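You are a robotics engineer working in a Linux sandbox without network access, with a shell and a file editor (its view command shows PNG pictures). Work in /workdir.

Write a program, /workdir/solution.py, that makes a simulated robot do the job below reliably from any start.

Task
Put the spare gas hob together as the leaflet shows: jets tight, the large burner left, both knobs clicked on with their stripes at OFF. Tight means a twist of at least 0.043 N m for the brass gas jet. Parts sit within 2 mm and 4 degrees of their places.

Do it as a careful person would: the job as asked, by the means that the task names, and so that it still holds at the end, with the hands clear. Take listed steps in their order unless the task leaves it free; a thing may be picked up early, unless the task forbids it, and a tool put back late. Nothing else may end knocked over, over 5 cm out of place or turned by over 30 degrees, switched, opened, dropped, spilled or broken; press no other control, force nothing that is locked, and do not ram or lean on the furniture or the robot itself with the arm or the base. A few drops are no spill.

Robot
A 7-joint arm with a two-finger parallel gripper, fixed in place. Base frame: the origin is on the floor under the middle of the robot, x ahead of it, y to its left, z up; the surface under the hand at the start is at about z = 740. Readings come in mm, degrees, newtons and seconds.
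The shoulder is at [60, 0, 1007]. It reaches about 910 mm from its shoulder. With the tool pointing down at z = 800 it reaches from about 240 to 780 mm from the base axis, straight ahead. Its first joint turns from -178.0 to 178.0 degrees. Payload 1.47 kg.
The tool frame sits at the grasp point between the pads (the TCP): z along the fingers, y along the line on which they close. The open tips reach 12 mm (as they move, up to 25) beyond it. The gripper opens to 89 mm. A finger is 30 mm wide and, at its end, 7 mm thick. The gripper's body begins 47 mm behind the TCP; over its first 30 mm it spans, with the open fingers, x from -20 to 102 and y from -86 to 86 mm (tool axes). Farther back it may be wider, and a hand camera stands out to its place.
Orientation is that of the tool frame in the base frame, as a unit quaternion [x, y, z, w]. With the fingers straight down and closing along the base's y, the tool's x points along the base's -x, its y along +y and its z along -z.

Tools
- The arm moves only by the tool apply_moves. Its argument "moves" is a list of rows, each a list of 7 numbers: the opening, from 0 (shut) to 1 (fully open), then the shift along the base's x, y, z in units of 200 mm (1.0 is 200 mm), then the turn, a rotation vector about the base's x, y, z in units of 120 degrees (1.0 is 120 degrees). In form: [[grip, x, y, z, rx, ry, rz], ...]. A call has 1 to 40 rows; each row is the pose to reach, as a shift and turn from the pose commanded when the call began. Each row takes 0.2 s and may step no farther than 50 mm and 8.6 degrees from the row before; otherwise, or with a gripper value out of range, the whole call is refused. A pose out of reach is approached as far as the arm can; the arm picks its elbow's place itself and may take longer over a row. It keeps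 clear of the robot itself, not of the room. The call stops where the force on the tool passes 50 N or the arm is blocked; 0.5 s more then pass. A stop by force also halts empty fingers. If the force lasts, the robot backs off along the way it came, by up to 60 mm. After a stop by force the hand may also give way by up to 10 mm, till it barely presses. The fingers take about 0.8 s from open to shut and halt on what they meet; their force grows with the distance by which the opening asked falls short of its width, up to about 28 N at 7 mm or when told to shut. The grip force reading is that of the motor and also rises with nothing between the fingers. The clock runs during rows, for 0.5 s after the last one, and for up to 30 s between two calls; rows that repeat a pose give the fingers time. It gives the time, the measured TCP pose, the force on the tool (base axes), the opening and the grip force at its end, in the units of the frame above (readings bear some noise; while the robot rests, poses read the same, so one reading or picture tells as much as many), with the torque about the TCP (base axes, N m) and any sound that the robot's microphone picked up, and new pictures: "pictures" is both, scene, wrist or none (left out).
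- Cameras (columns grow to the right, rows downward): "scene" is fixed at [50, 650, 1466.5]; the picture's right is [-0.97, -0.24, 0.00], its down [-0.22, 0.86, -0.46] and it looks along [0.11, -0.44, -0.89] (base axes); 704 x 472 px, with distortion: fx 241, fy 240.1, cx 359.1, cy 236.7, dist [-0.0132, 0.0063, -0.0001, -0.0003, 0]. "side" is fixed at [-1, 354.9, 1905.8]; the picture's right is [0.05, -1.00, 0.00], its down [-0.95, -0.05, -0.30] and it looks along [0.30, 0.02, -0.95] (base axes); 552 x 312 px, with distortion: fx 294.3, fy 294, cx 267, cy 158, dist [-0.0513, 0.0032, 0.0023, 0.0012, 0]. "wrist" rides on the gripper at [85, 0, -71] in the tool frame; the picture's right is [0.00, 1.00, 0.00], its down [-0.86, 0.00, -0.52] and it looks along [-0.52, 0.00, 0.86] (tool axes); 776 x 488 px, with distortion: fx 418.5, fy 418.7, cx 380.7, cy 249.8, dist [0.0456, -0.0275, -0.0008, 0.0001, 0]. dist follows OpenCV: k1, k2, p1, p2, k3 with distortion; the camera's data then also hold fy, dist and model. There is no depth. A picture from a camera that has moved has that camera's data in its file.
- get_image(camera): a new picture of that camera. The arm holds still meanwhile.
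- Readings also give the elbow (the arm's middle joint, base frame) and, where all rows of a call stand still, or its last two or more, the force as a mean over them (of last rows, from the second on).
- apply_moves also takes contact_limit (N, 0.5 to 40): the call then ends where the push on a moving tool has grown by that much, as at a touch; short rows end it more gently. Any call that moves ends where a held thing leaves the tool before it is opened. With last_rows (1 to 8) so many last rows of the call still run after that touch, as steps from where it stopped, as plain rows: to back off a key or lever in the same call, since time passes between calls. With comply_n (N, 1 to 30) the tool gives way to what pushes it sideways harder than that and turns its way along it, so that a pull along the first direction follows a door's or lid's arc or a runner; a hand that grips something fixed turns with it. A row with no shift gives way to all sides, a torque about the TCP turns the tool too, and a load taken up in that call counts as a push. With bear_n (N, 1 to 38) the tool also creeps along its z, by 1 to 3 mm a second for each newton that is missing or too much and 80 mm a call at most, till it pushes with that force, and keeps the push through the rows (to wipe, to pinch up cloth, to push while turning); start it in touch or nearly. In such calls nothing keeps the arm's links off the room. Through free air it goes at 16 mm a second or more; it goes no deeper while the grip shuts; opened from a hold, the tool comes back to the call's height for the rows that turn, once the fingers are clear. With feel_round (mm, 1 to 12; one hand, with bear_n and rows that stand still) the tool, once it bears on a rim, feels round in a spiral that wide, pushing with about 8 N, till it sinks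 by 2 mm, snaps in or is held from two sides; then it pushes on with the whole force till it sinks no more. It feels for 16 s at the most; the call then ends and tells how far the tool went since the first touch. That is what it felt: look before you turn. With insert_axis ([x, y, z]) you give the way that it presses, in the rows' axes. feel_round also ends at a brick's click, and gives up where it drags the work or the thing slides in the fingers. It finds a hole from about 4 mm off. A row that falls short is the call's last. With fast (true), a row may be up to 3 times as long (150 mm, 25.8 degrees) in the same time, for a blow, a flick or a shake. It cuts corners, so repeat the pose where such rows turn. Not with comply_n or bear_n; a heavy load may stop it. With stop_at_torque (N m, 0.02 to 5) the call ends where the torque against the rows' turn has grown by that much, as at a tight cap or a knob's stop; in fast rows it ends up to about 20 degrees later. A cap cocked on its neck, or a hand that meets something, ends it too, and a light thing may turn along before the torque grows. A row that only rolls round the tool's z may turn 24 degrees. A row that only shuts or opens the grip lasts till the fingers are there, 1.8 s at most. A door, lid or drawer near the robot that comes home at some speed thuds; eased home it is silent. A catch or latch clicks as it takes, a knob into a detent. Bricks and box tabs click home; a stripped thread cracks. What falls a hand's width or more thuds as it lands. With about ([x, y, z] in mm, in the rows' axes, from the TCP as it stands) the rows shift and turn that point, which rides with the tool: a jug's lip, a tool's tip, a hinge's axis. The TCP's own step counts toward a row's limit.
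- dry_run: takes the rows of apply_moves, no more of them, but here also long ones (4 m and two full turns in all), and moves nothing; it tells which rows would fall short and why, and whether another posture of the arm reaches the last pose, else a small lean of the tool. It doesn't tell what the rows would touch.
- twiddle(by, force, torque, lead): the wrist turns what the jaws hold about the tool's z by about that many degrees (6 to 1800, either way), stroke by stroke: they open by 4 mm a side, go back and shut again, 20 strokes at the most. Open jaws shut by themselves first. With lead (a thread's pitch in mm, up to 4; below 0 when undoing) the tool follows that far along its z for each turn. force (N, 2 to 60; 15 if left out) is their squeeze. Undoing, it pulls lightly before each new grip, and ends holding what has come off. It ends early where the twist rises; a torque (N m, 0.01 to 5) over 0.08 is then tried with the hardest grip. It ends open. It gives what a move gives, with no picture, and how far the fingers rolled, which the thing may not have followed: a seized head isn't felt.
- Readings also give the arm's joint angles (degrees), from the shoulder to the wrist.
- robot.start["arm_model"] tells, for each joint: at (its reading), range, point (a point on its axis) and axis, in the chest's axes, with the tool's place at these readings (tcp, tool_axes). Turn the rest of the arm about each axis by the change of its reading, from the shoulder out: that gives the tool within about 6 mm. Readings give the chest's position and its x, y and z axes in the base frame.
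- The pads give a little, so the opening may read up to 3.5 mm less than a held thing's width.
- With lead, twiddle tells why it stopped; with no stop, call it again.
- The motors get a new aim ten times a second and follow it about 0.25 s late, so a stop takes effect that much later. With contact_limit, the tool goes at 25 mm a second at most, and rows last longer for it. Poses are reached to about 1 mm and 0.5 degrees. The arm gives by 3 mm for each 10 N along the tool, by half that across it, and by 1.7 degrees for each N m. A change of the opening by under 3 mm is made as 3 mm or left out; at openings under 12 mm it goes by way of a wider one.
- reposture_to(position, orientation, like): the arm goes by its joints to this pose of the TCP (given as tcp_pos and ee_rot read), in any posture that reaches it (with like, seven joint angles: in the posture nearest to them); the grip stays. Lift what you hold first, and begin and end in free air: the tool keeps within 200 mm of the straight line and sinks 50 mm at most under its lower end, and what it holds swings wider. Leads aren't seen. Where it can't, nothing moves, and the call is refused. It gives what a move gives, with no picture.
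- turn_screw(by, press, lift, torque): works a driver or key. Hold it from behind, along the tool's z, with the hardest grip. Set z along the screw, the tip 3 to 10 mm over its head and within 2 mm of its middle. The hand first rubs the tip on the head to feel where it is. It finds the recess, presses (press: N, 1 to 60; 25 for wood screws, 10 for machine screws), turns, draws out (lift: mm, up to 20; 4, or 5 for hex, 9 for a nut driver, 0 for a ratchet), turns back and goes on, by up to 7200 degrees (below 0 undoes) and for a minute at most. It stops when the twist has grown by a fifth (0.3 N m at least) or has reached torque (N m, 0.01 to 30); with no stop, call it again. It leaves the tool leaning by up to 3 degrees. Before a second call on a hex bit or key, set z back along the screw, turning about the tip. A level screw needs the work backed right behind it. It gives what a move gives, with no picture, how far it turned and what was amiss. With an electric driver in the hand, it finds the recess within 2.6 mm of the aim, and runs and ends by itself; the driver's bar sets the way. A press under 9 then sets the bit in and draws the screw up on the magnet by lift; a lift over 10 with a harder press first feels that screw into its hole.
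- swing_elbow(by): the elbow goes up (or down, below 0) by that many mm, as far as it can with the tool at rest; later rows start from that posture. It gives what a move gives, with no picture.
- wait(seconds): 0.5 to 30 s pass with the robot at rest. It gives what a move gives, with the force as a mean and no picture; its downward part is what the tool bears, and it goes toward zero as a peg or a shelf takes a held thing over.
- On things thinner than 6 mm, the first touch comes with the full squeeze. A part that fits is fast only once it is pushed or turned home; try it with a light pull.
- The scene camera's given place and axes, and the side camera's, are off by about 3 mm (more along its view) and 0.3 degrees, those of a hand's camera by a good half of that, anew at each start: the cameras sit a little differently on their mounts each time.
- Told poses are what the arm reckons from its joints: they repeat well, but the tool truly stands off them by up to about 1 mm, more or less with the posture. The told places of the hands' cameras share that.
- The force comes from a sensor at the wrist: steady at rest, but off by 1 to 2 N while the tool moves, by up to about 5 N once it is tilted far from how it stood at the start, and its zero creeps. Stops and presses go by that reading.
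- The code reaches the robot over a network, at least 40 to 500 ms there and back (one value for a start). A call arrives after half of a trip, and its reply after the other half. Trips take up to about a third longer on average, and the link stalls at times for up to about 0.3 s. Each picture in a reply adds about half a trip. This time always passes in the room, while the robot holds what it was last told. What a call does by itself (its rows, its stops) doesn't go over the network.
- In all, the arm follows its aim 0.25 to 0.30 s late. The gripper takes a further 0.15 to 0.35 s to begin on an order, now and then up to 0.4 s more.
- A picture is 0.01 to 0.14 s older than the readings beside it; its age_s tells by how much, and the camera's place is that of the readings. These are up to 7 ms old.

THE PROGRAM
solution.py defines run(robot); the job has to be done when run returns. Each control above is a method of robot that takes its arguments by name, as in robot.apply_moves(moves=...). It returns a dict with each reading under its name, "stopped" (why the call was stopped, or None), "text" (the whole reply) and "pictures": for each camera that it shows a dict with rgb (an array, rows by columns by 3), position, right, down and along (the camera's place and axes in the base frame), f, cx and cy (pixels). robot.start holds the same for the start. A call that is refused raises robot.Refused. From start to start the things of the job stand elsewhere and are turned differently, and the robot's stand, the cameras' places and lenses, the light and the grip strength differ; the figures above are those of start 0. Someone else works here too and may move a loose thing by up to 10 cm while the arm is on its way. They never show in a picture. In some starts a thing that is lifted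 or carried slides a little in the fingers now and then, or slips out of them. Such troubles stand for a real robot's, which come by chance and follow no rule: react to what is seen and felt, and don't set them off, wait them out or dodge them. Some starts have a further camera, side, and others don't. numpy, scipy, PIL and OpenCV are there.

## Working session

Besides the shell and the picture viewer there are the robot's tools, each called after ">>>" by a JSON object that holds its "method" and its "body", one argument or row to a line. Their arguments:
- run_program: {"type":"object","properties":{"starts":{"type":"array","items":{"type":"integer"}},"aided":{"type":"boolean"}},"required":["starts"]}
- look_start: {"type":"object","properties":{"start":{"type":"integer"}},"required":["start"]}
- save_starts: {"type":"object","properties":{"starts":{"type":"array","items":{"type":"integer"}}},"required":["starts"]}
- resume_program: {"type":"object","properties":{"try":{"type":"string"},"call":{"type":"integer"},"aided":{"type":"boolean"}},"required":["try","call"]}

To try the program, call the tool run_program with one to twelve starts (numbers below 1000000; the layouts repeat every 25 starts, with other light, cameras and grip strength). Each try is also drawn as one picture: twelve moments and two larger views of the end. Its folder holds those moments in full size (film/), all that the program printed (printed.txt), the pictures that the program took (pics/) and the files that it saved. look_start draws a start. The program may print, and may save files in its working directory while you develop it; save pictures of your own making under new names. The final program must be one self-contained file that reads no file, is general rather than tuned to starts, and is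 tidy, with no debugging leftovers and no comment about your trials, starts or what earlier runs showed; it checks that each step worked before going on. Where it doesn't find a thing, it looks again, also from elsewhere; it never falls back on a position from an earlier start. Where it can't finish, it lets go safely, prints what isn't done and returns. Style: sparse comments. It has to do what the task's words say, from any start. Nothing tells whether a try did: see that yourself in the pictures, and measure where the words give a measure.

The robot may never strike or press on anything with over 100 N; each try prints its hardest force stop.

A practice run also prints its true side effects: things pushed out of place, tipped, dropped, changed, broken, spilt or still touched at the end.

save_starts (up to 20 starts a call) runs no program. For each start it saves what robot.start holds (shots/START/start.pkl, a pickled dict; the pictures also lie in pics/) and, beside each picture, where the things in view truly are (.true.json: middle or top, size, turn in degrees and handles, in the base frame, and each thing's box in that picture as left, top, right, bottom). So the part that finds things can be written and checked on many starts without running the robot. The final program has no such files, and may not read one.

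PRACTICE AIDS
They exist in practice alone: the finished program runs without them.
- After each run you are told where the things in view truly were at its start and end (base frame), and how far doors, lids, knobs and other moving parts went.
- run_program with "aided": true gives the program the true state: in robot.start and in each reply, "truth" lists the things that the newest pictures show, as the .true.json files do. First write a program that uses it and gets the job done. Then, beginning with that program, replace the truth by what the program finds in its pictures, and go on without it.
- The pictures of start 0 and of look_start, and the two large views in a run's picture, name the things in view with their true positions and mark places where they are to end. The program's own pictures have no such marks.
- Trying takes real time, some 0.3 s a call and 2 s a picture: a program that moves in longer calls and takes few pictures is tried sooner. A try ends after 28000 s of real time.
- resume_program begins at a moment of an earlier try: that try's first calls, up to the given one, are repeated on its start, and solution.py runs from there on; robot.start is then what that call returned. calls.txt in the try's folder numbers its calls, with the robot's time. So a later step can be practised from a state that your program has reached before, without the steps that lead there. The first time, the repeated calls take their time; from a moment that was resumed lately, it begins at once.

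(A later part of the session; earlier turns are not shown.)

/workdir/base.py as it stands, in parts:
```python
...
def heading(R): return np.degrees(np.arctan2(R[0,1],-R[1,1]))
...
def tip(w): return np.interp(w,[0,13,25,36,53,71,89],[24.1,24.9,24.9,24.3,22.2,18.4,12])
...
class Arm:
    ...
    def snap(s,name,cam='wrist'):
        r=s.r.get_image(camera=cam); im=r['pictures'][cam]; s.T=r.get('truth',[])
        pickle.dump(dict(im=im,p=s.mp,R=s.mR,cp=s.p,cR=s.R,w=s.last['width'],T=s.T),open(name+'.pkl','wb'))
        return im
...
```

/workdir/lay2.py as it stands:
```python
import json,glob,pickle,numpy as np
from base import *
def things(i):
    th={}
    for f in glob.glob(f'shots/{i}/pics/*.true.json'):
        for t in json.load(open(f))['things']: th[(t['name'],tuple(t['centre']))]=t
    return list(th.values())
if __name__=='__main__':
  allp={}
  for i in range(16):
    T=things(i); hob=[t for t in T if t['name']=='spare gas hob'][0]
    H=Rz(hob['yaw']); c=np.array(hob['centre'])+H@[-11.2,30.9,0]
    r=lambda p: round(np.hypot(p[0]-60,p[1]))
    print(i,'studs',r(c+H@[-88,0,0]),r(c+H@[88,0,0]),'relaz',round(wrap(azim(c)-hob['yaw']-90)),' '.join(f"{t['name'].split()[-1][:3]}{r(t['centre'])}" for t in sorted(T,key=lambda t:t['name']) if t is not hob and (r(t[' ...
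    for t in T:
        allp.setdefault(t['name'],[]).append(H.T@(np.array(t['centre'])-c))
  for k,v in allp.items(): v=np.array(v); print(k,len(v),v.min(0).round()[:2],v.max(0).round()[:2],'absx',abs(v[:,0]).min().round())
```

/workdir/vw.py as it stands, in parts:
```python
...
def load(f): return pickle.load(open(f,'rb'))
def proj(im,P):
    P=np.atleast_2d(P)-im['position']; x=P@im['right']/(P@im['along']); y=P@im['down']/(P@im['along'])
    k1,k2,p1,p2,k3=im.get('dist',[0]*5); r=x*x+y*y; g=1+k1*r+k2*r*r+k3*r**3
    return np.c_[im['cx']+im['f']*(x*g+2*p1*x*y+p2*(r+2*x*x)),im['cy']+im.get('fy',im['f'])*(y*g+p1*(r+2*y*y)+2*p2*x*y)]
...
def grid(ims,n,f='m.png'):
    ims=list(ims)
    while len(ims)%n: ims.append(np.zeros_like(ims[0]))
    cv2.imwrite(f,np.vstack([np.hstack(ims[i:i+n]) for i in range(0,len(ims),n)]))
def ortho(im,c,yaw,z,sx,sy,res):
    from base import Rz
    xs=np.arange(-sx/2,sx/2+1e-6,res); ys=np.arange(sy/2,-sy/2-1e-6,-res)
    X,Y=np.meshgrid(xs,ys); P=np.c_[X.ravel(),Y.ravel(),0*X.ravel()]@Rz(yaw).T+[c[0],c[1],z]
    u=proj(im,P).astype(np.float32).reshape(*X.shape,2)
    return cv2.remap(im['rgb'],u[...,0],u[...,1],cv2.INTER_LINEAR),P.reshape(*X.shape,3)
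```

View /workdir/m.png

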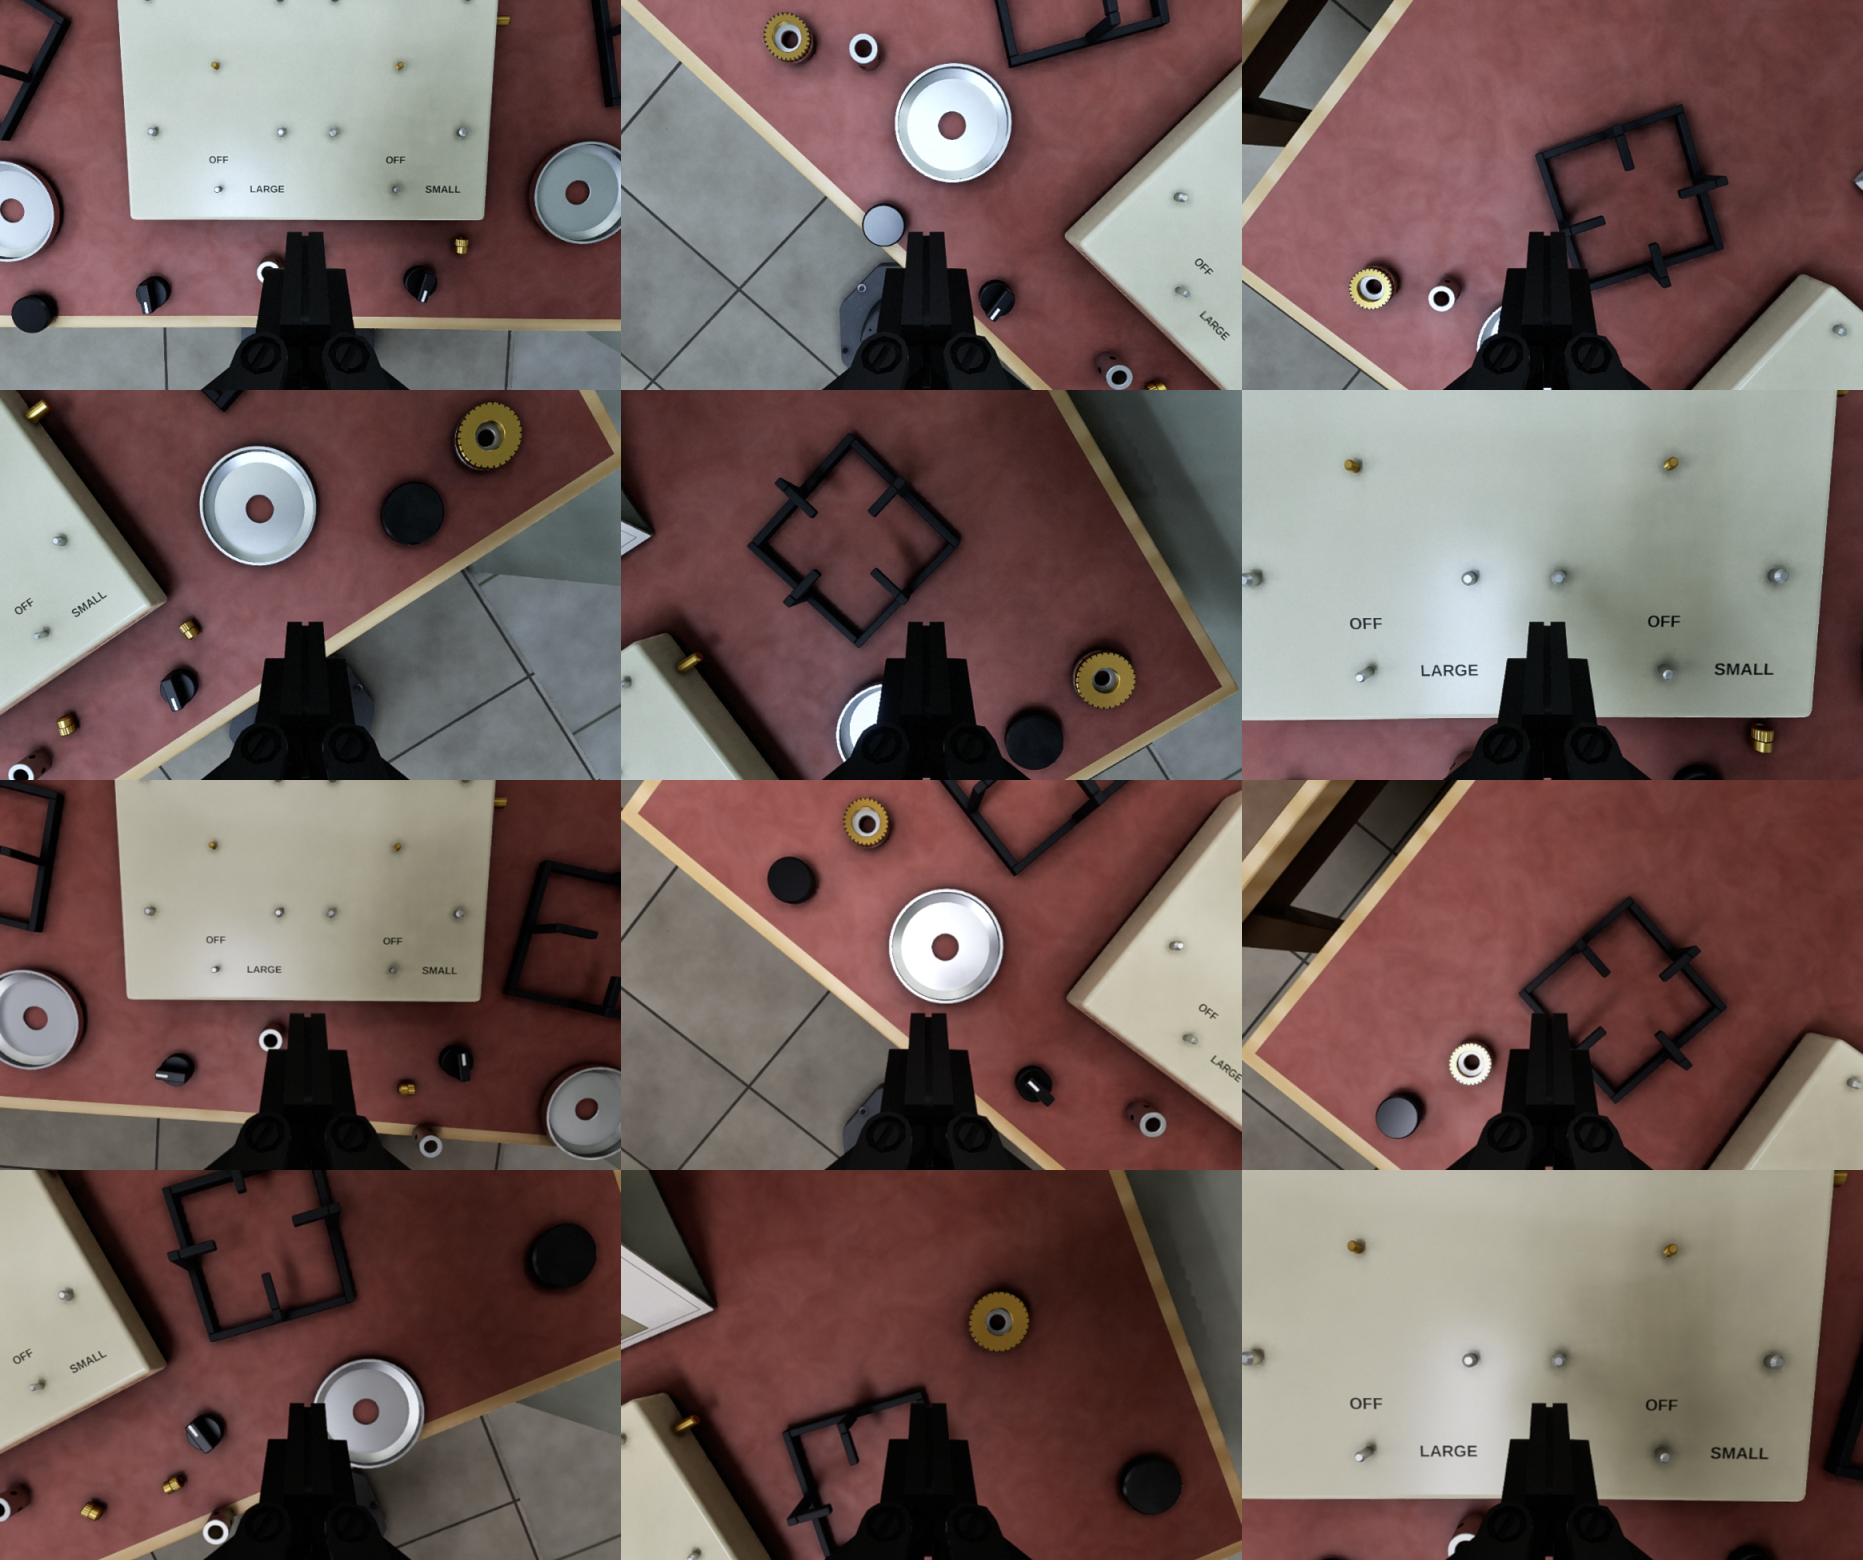

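View /workdir/m2.png

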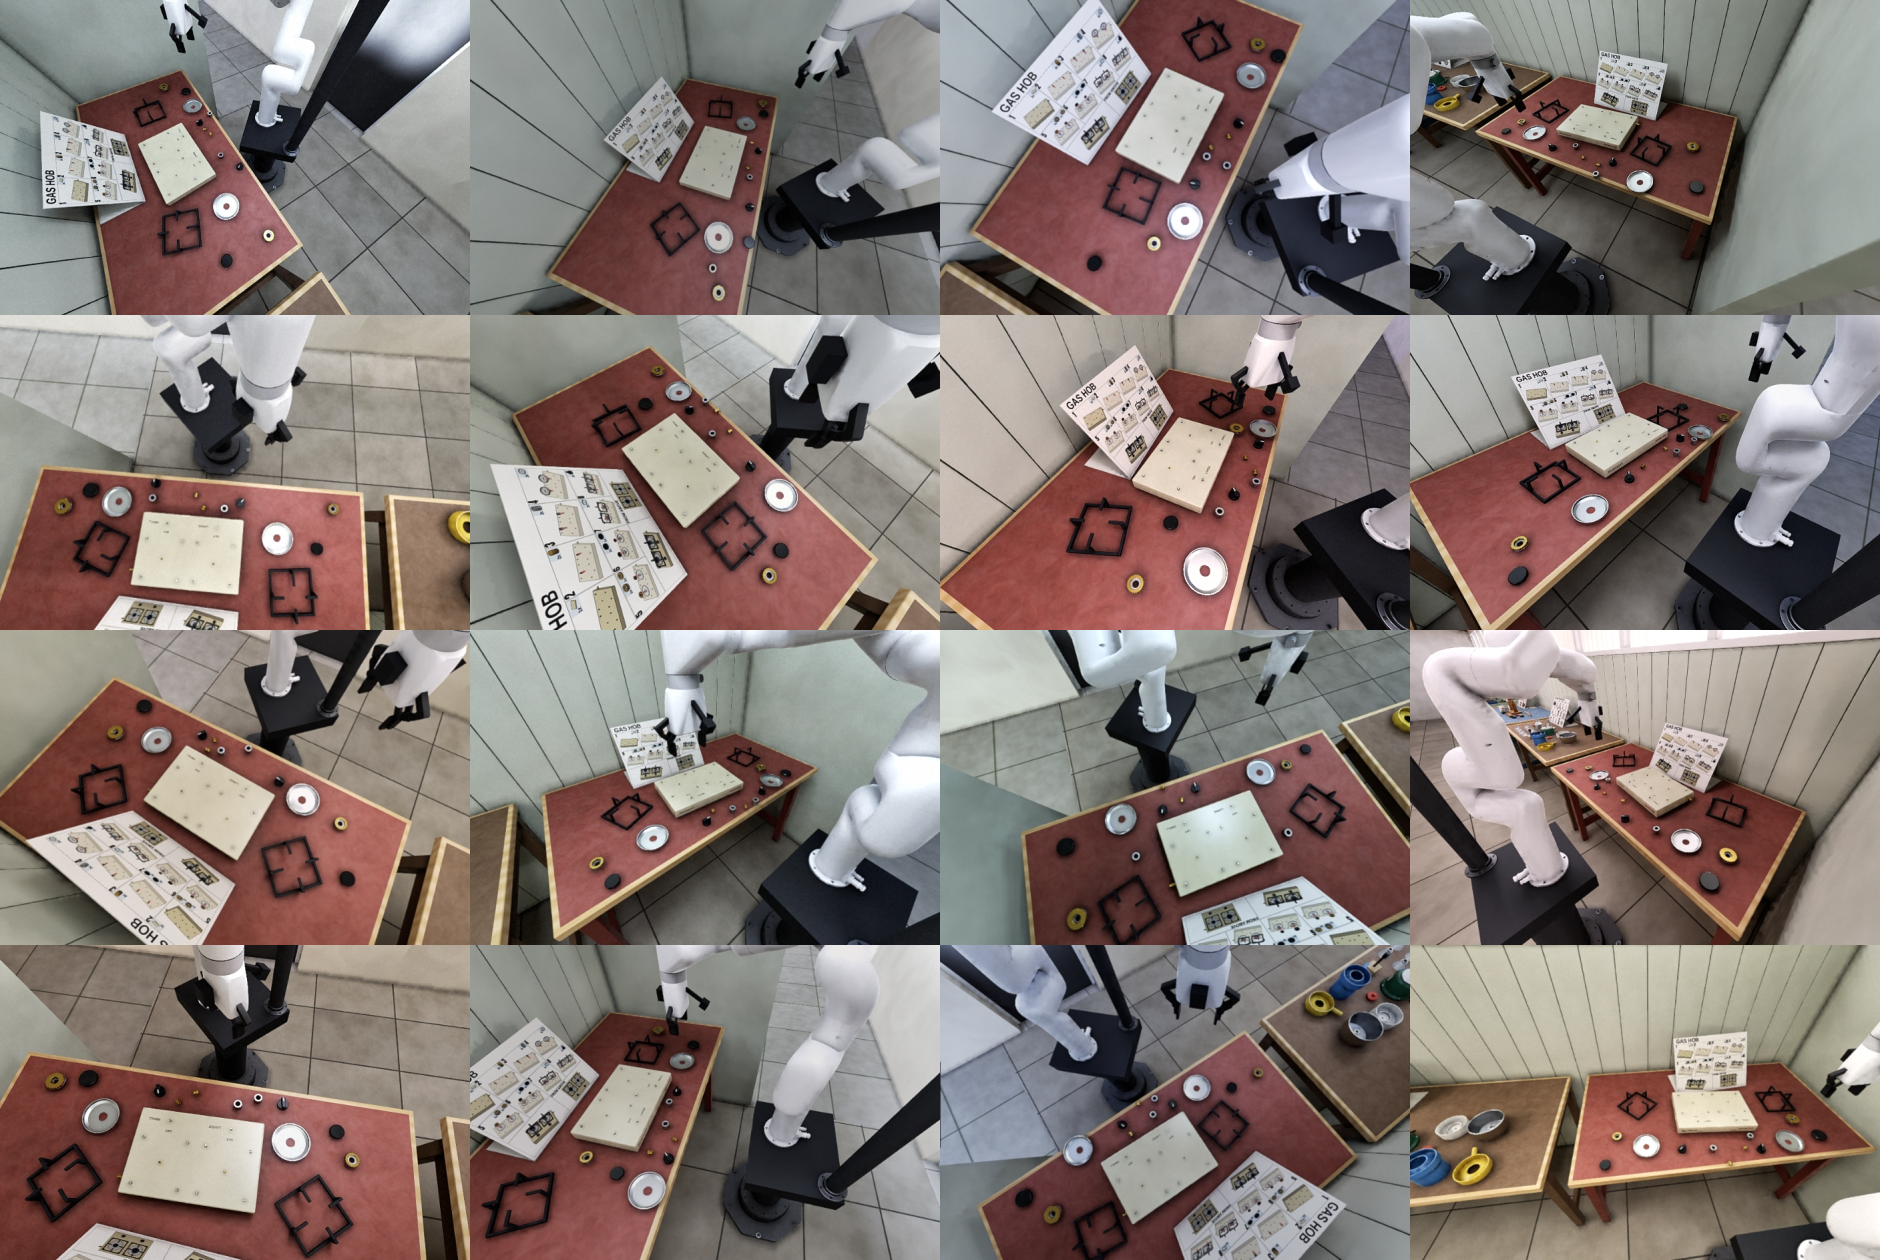

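```bash
cd /workdir && cat > t1.py <<'E'
from vw import *
from base import *
ims={}
for s in (1,3,10,13):
    for i in range(14):
        v=load(f'runs/017_start{s}/p{i}.pkl'); im=v['im']
        T=[t for t in v['T'] if 'hob' not in t['name']]
        t=min(T,key=lambda t:np.linalg.norm(proj(im,np.array(t['centre'],float))[0]-[im['cx'],im['cy']]))
        n=t['name'].split()[-1]; S={'jet':36,'tube':50,'ring':140,'crown':80,'cap':80,'support':230,'knob':60}[n]
        a,P=ortho(im,t['centre'],heading(v['R'])-90,t['foot_top_z'][1] if n!='jet' else 747,S,S,S/219)
        ims.setdefault(n,[]).append(a[:220,:220,::-1])
grid([a for n in ims for a in (ims[n]+[ims[n][0]*0]*8)[:8]],8)
E
python3 t1.py; python3 lay2.py
```

```text
0 studs 573 583 relaz -3 jet332 sup713 cro693 tub324 cap729
1 studs 604 588 relaz 5 sup726 sup743
2 studs 662 668 relaz -2 sup796 cap800
3 studs 711 699 relaz 4 sup810 cap697 cro828 cap704 cro746
4 studs 662 643 relaz 6 sup844 cap775 cro720
5 studs 665 678 relaz -4 sup801 sup694 cro764
6 studs 672 669 relaz 1 lea898 sup743 sup838 cro732
7 studs 641 646 relaz -2 cap787
8 studs 617 602 relaz 5 sup790 sup724 cap783
9 studs 655 613 relaz 14 sup745 sup778 cro749
10 studs 613 603 relaz 3 jet324 sup740 sup741 cro790 tub693
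11 studs 636 594 relaz 14 kno330 sup753 sup843 cap706 cro714
12 studs 657 641 relaz 5 sup780 sup812 cro745
13 studs 632 627 relaz 2 sup733 sup852 cro824
14 studs 654 645 relaz 3 sup745 sup704 cro782
15 studs 684 640 relaz 15 sup708 sup862 cap742 cro783
spare gas hob 16 [ 11. -31.] [ 11. -31.] absx 11.0
mixing tube 32 [-441. -321.] [278.  35.] absx 3.0
steel drip ring 32 [-335. -286.] [349. -97.] absx 244.0
large burner crown 16 [ 252. -256.] [547.  39.] absx 252.0
large burner cap 16 [ 331. -288.] [568. -21.] absx 331.0
iron pan support 32 [-411.  -90.] [402. 137.] absx 281.0
small burner crown 16 [-545. -222.] [-238.    5.] absx 238.0
small burner cap 16 [-544. -310.] [-242.   -4.] absx 242.0
brass gas jet 32 [-171. -306.] [ 178. -184.] absx 9.0
black gas knob 32 [-232. -269.] [ 243. -193.] absx 4.0
gas hob leaflet 1 [ 46. 233.] [ 46. 233.] absx 46.0
```

View /workdir/m.png

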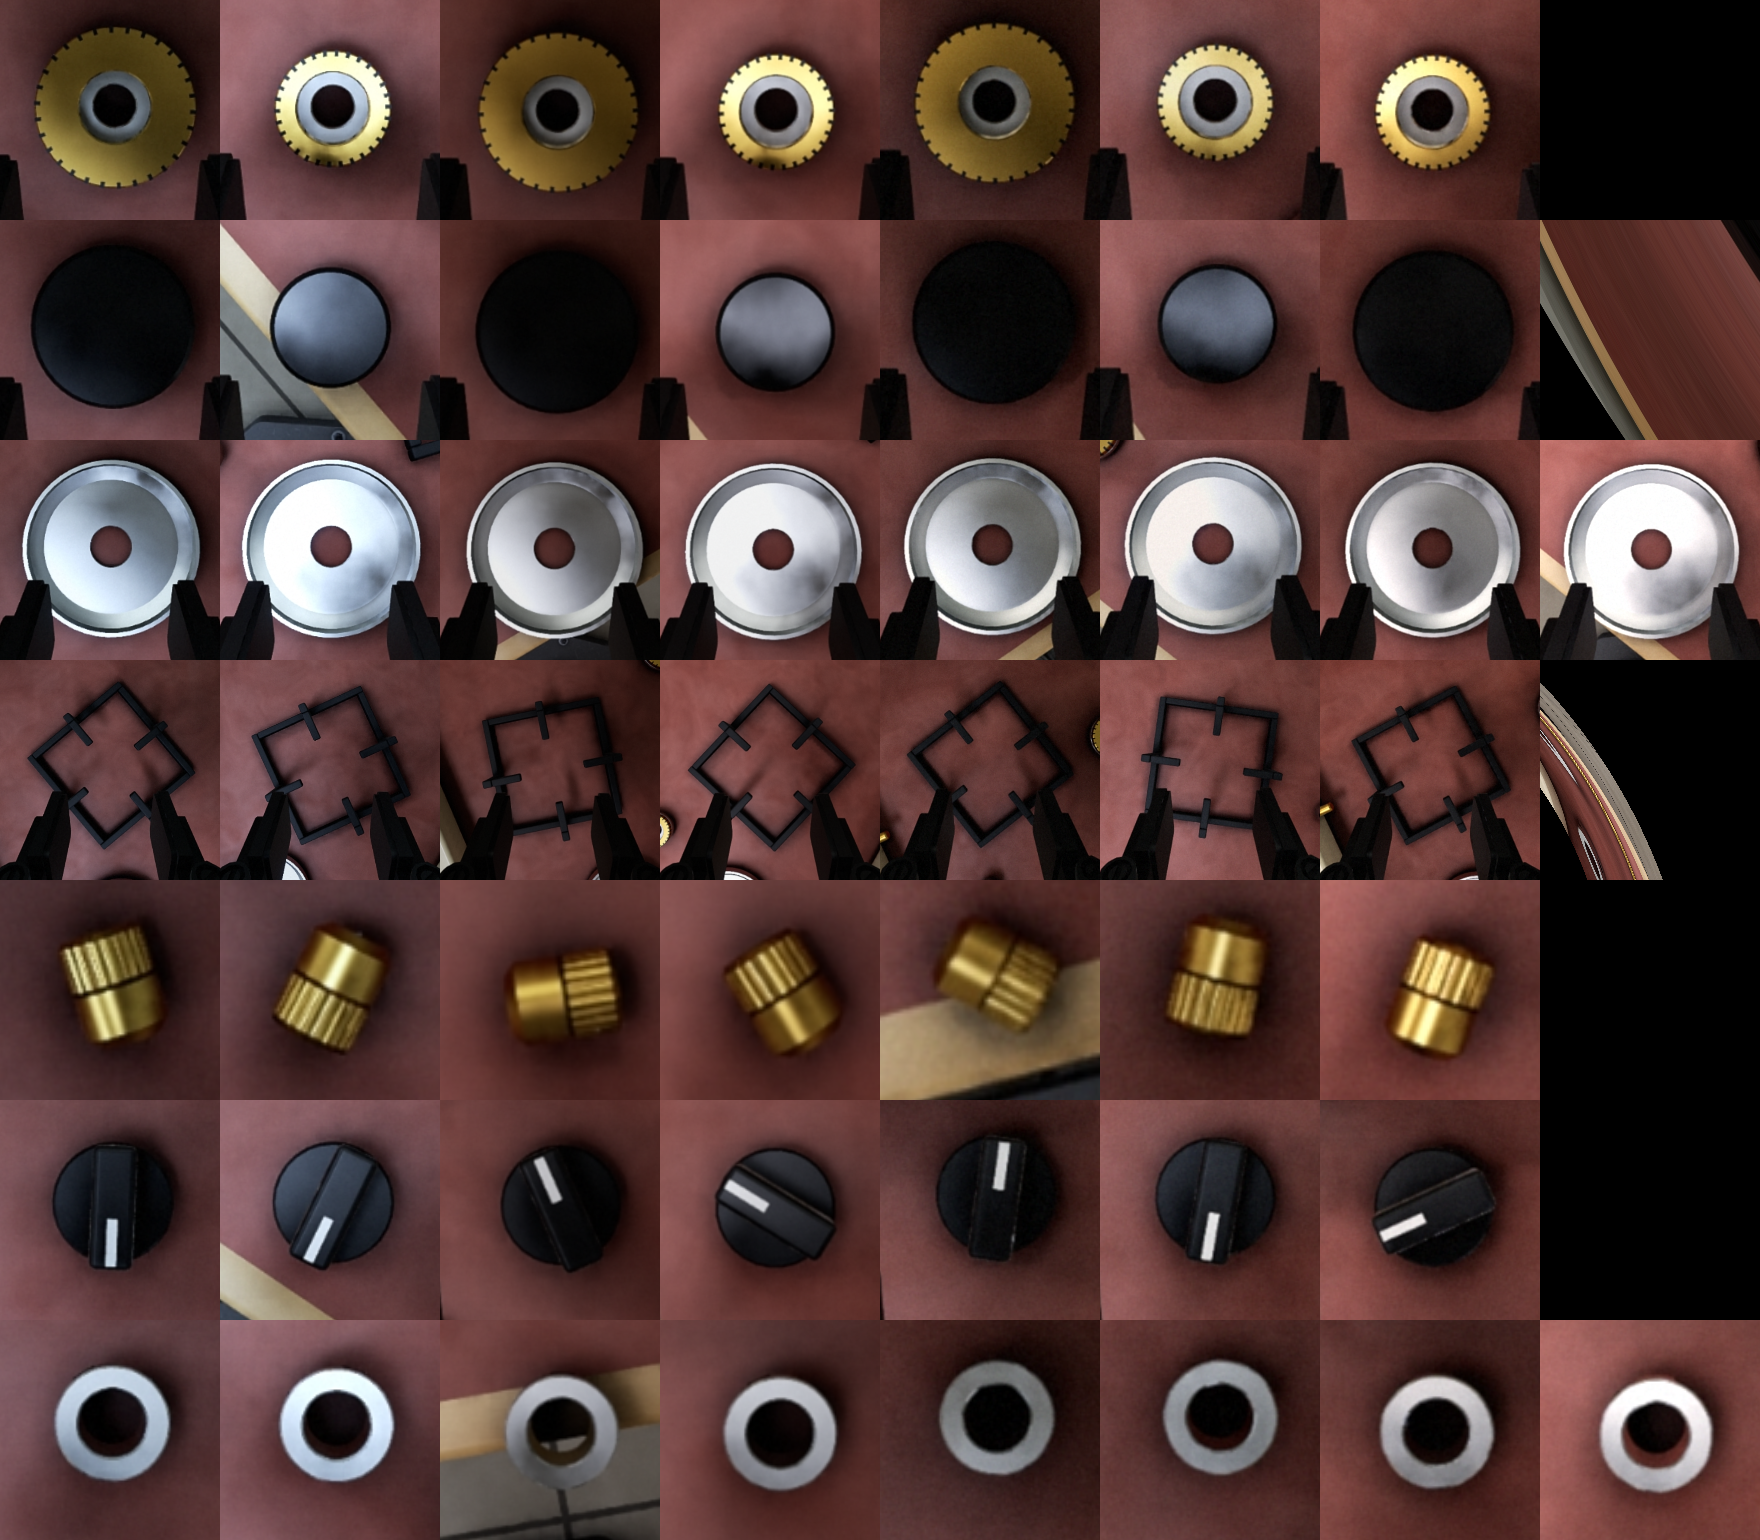

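```bash
cd /workdir && cat > t1.py <<'E'
from vw import *
from base import *
ims=[]
s=pickle.load(open('shots/3/start.pkl','rb'))
V=[dict(im=s['pictures']['wrist'],p=np.array(s['tcp_pos']),R=Rot.from_quat(s['ee_rot']).as_matrix(),w=s['width'])]
for f in ['017_start3/p4','017_start3/c1','015_start0/tubeh','015_start0/ringh','015_start0/crownh','015_start0/caph','015_start0/suph','016_start0/knobh','009_start0/a5','009_start0/a1','009_start0/a2']:
    V.append(load(f'runs/{f}.pkl'))
for v in V:
    im=v['im']; a=(255*(im['rgb'][...,::-1]/255.)**.6).astype(np.uint8).copy(); w=v['w']; t=tip(w)
    for sg in (-1,1):
        for secs in ([(15,0,7,t),(15,0,9,t-20)],[(15,0,17,t-20),(15,0,19,t-42)],[(17,0,36,t-40),(17,0,44,t-70)]):
            P=np.array([(sx*hx,sg*(w/2+y),z) for hx,y0,y1,z in secs for sx in(-1,1) for y in (y0,y1)])
            u=proj(im,P@v['R'].T+v['p']); cv2.polylines(a,[cv2.convexHull(u.astype(np.int32))],True,(0,255,0))
    cv2.putText(a,str(w),(10,20),0,.7,(0,255,255),2)
    ims.append(cv2.resize(a,None,fx=.8,fy=.8,interpolation=cv2.INTER_AREA))
grid(ims,3)
E
python3 t1.py
```

```text
(no output)
```

View /workdir/m.png

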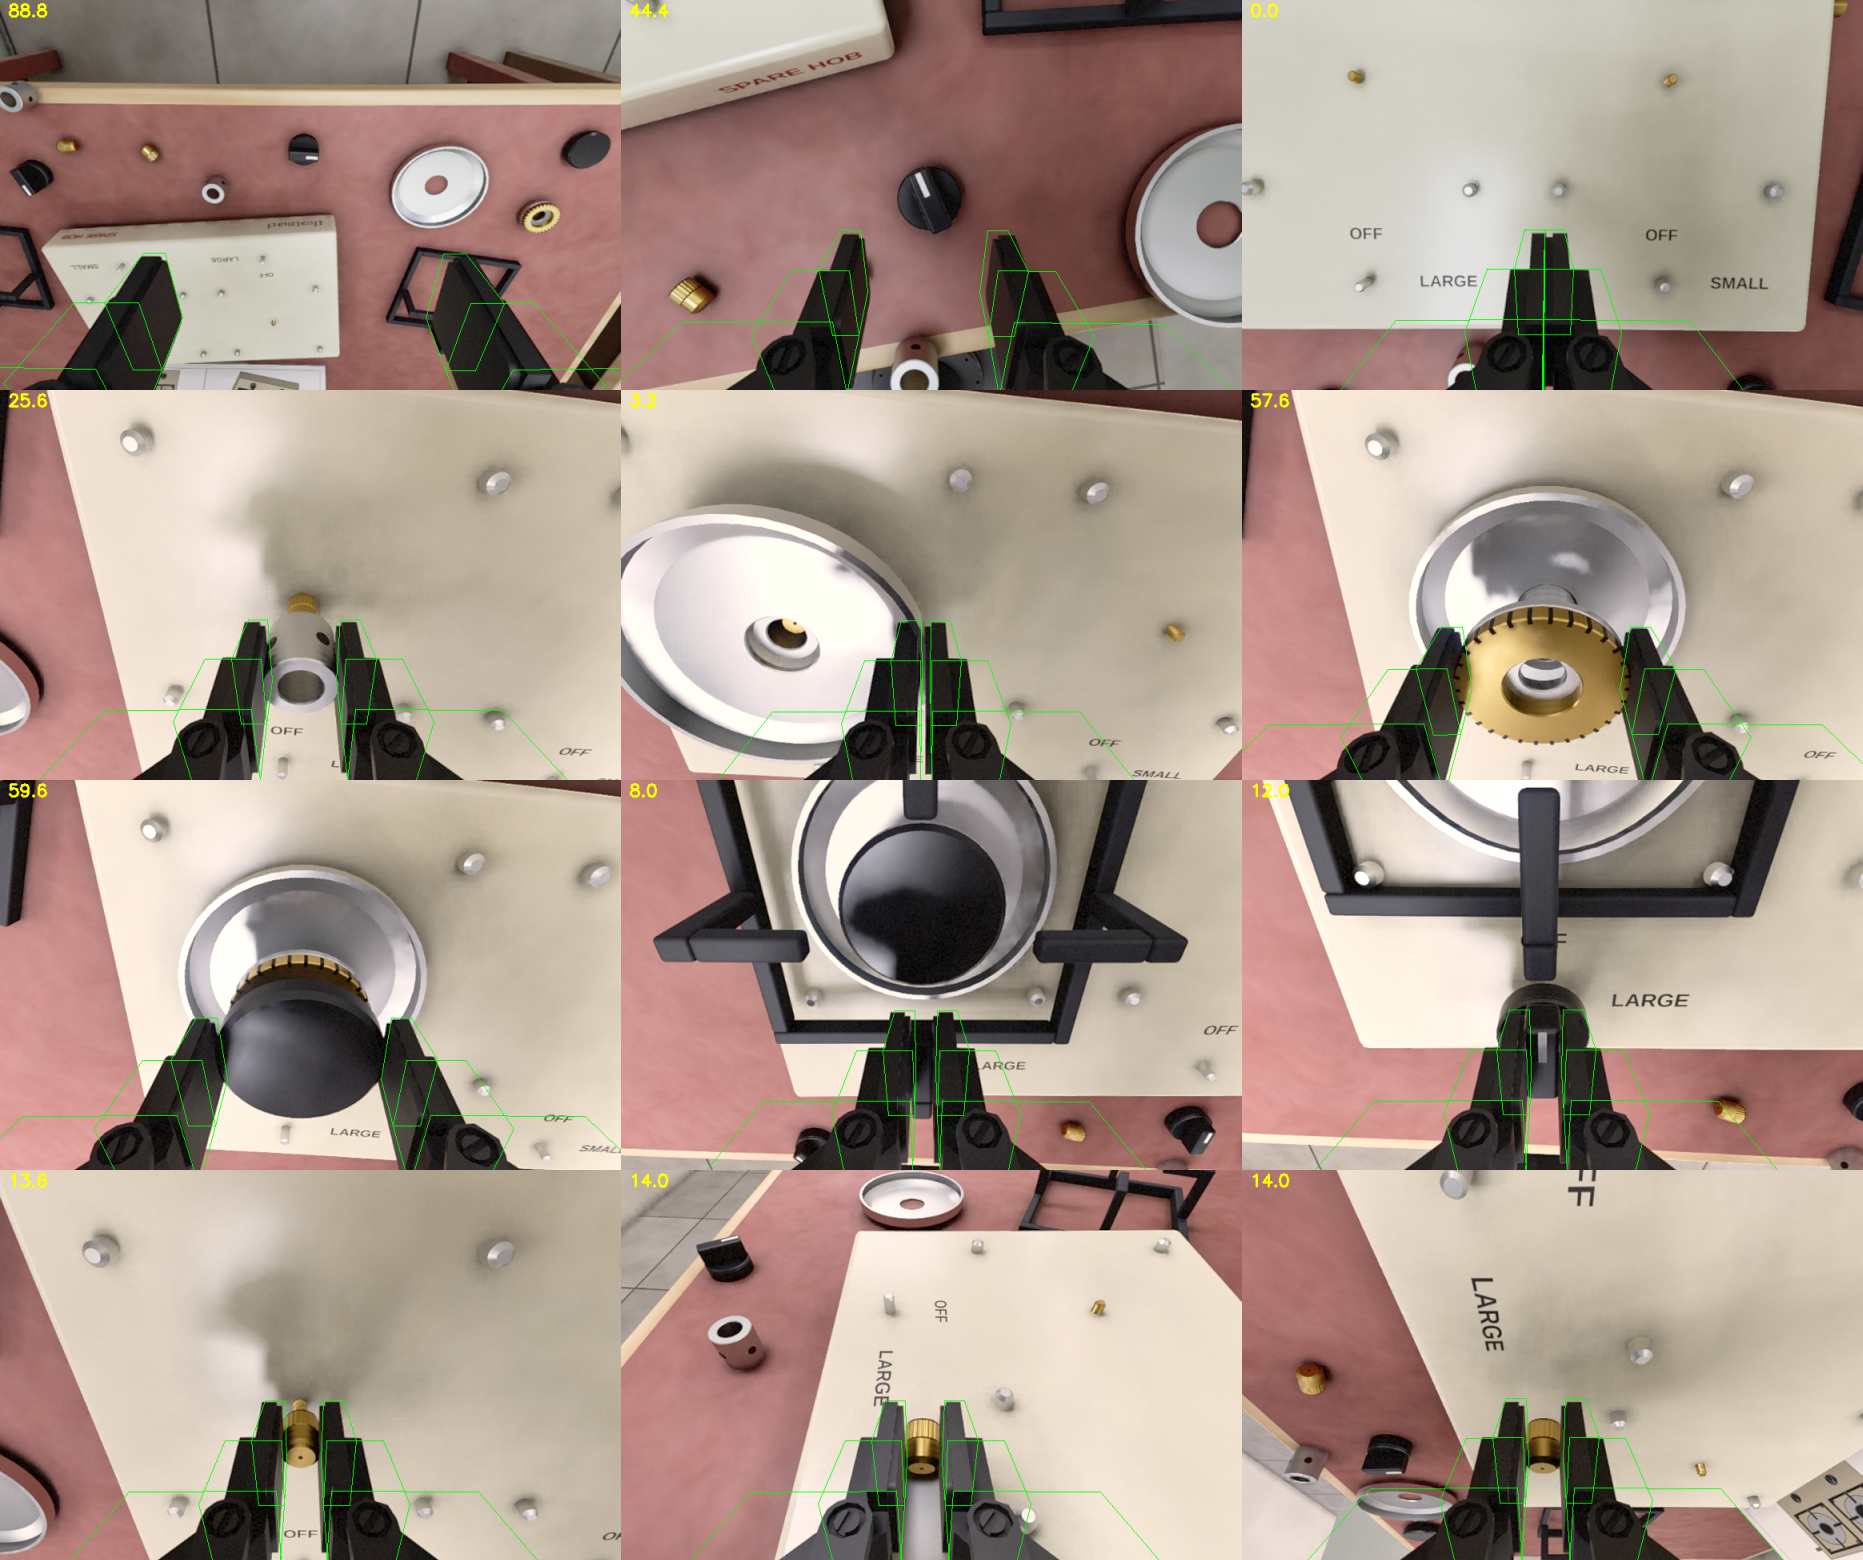

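```bash
cd /workdir && cat > t1.py <<'E'
from vw import *
from base import *
import glob
S={}
def add(k,im,P):
    u=proj(im,P); ok=(u[:,0]>2)&(u[:,0]<773)&(u[:,1]>2)&(u[:,1]<280)
    if ok.sum()<len(P)*.9: return
    c=im['rgb'][u[ok,1].astype(int),u[ok,0].astype(int)].astype(float)+6
    S.setdefault(k,[]).append(np.median(np.c_[np.log(c[:,0]/c[:,1]),np.log(c[:,1]/c[:,2]),c.mean(1)-6],0))
th=np.linspace(0,6.28,40); C=np.c_[np.cos(th),np.sin(th),0*th]
V=[load(f) for f in glob.glob('runs/017_*/*.pkl')]
for s in range(16):
    V.append(dict(im=pickle.load(open(f'shots/{s}/start.pkl','rb'))['pictures']['wrist'],T=json.load(open(f'shots/{s}/pics/000_wrist.true.json'))['things']))
for v in V:
    im=v['im']
    for t in v['T']:
        n=t['name'].split()[-1]; c=np.array([*t['centre'][:2],t['foot_top_z'][1]],float)
        r={'jet':3,'tube':10.5,'ring':30,'crown':17,'cap':14,'knob':15,'hob':50}.get(n)
        if n=='hob': c[2]=790
        if r: add(n,im,c+C*r)
        if n in('jet','tube','knob','cap'): add('table',im,c*[1,1,0]+[0,0,740]+C*(r+25))
for k,v in S.items():
    v=np.array(v); print(k,len(v)); print(np.percentile(v,[0,5,50,95,100],axis=0).T.round(2))
E
python3 t1.py
```

```text
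hob 13
[[-6.0000e-02 -6.0000e-02  2.0000e-02  6.0000e-02  6.0000e-02]
 [ 1.0000e-02  2.0000e-02  9.0000e-02  1.1000e-01  1.1000e-01]
 [ 1.6483e+02  1.6833e+02  1.8483e+02  2.3027e+02  2.3817e+02]]
tube 41
[[-9.0000e-02 -7.0000e-02  1.0000e-02  4.9000e-01  6.8000e-01]
 [-1.0000e-01 -7.0000e-02 -0.0000e+00  4.0000e-02  2.1000e-01]
 [ 3.2830e+01  7.7830e+01  1.9017e+02  2.4800e+02  2.5500e+02]]
crown 29
[[3.0000e-02 5.0000e-02 2.2000e-01 5.3000e-01 5.9000e-01]
 [0.0000e+00 3.0000e-02 5.7000e-01 9.7000e-01 9.8000e-01]
 [4.8170e+01 5.3300e+01 9.8670e+01 2.0493e+02 2.1400e+02]]
cap 29
[[-2.1000e-01 -1.6000e-01  0.0000e+00  5.4000e-01  6.4000e-01]
 [-2.0000e-01 -1.5000e-01  0.0000e+00  1.3000e-01  1.8000e-01]
 [ 7.6700e+00  1.0930e+01  2.3830e+01  9.9500e+01  1.9867e+02]]
jet 42
[[ 9.0000e-02  1.1000e-01  2.0000e-01  4.4000e-01  5.4000e-01]
 [-9.0000e-02  5.0000e-02  6.7000e-01  8.9000e-01  1.0700e+00]
 [ 8.8300e+00  5.5190e+01  1.1442e+02  1.6599e+02  1.7000e+02]]
knob 23
[[-6.000e-02  0.000e+00  1.800e-01  4.700e-01  5.900e-01]
 [-1.300e-01 -1.200e-01  0.000e+00  7.000e-02  9.000e-02]
 [ 7.170e+00  1.367e+01  3.683e+01  6.730e+01  7.933e+01]]
table 86
[[ 1.3000e-01  3.9000e-01  5.3000e-01  6.4000e-01  6.9000e-01]
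 [-7.0000e-02 -5.0000e-02  6.0000e-02  1.2000e-01  1.4000e-01]
 [ 3.3330e+01  5.4170e+01  9.0830e+01  1.2375e+02  1.3800e+02]]
ring 21
[[-1.4000e-01 -8.0000e-02 -1.0000e-02  3.8000e-01  5.3000e-01]
 [-8.0000e-02 -6.0000e-02 -0.0000e+00  5.0000e-02  7.0000e-02]
 [ 6.3170e+01  7.3830e+01  2.1217e+02  2.5417e+02  2.5500e+02]]
```

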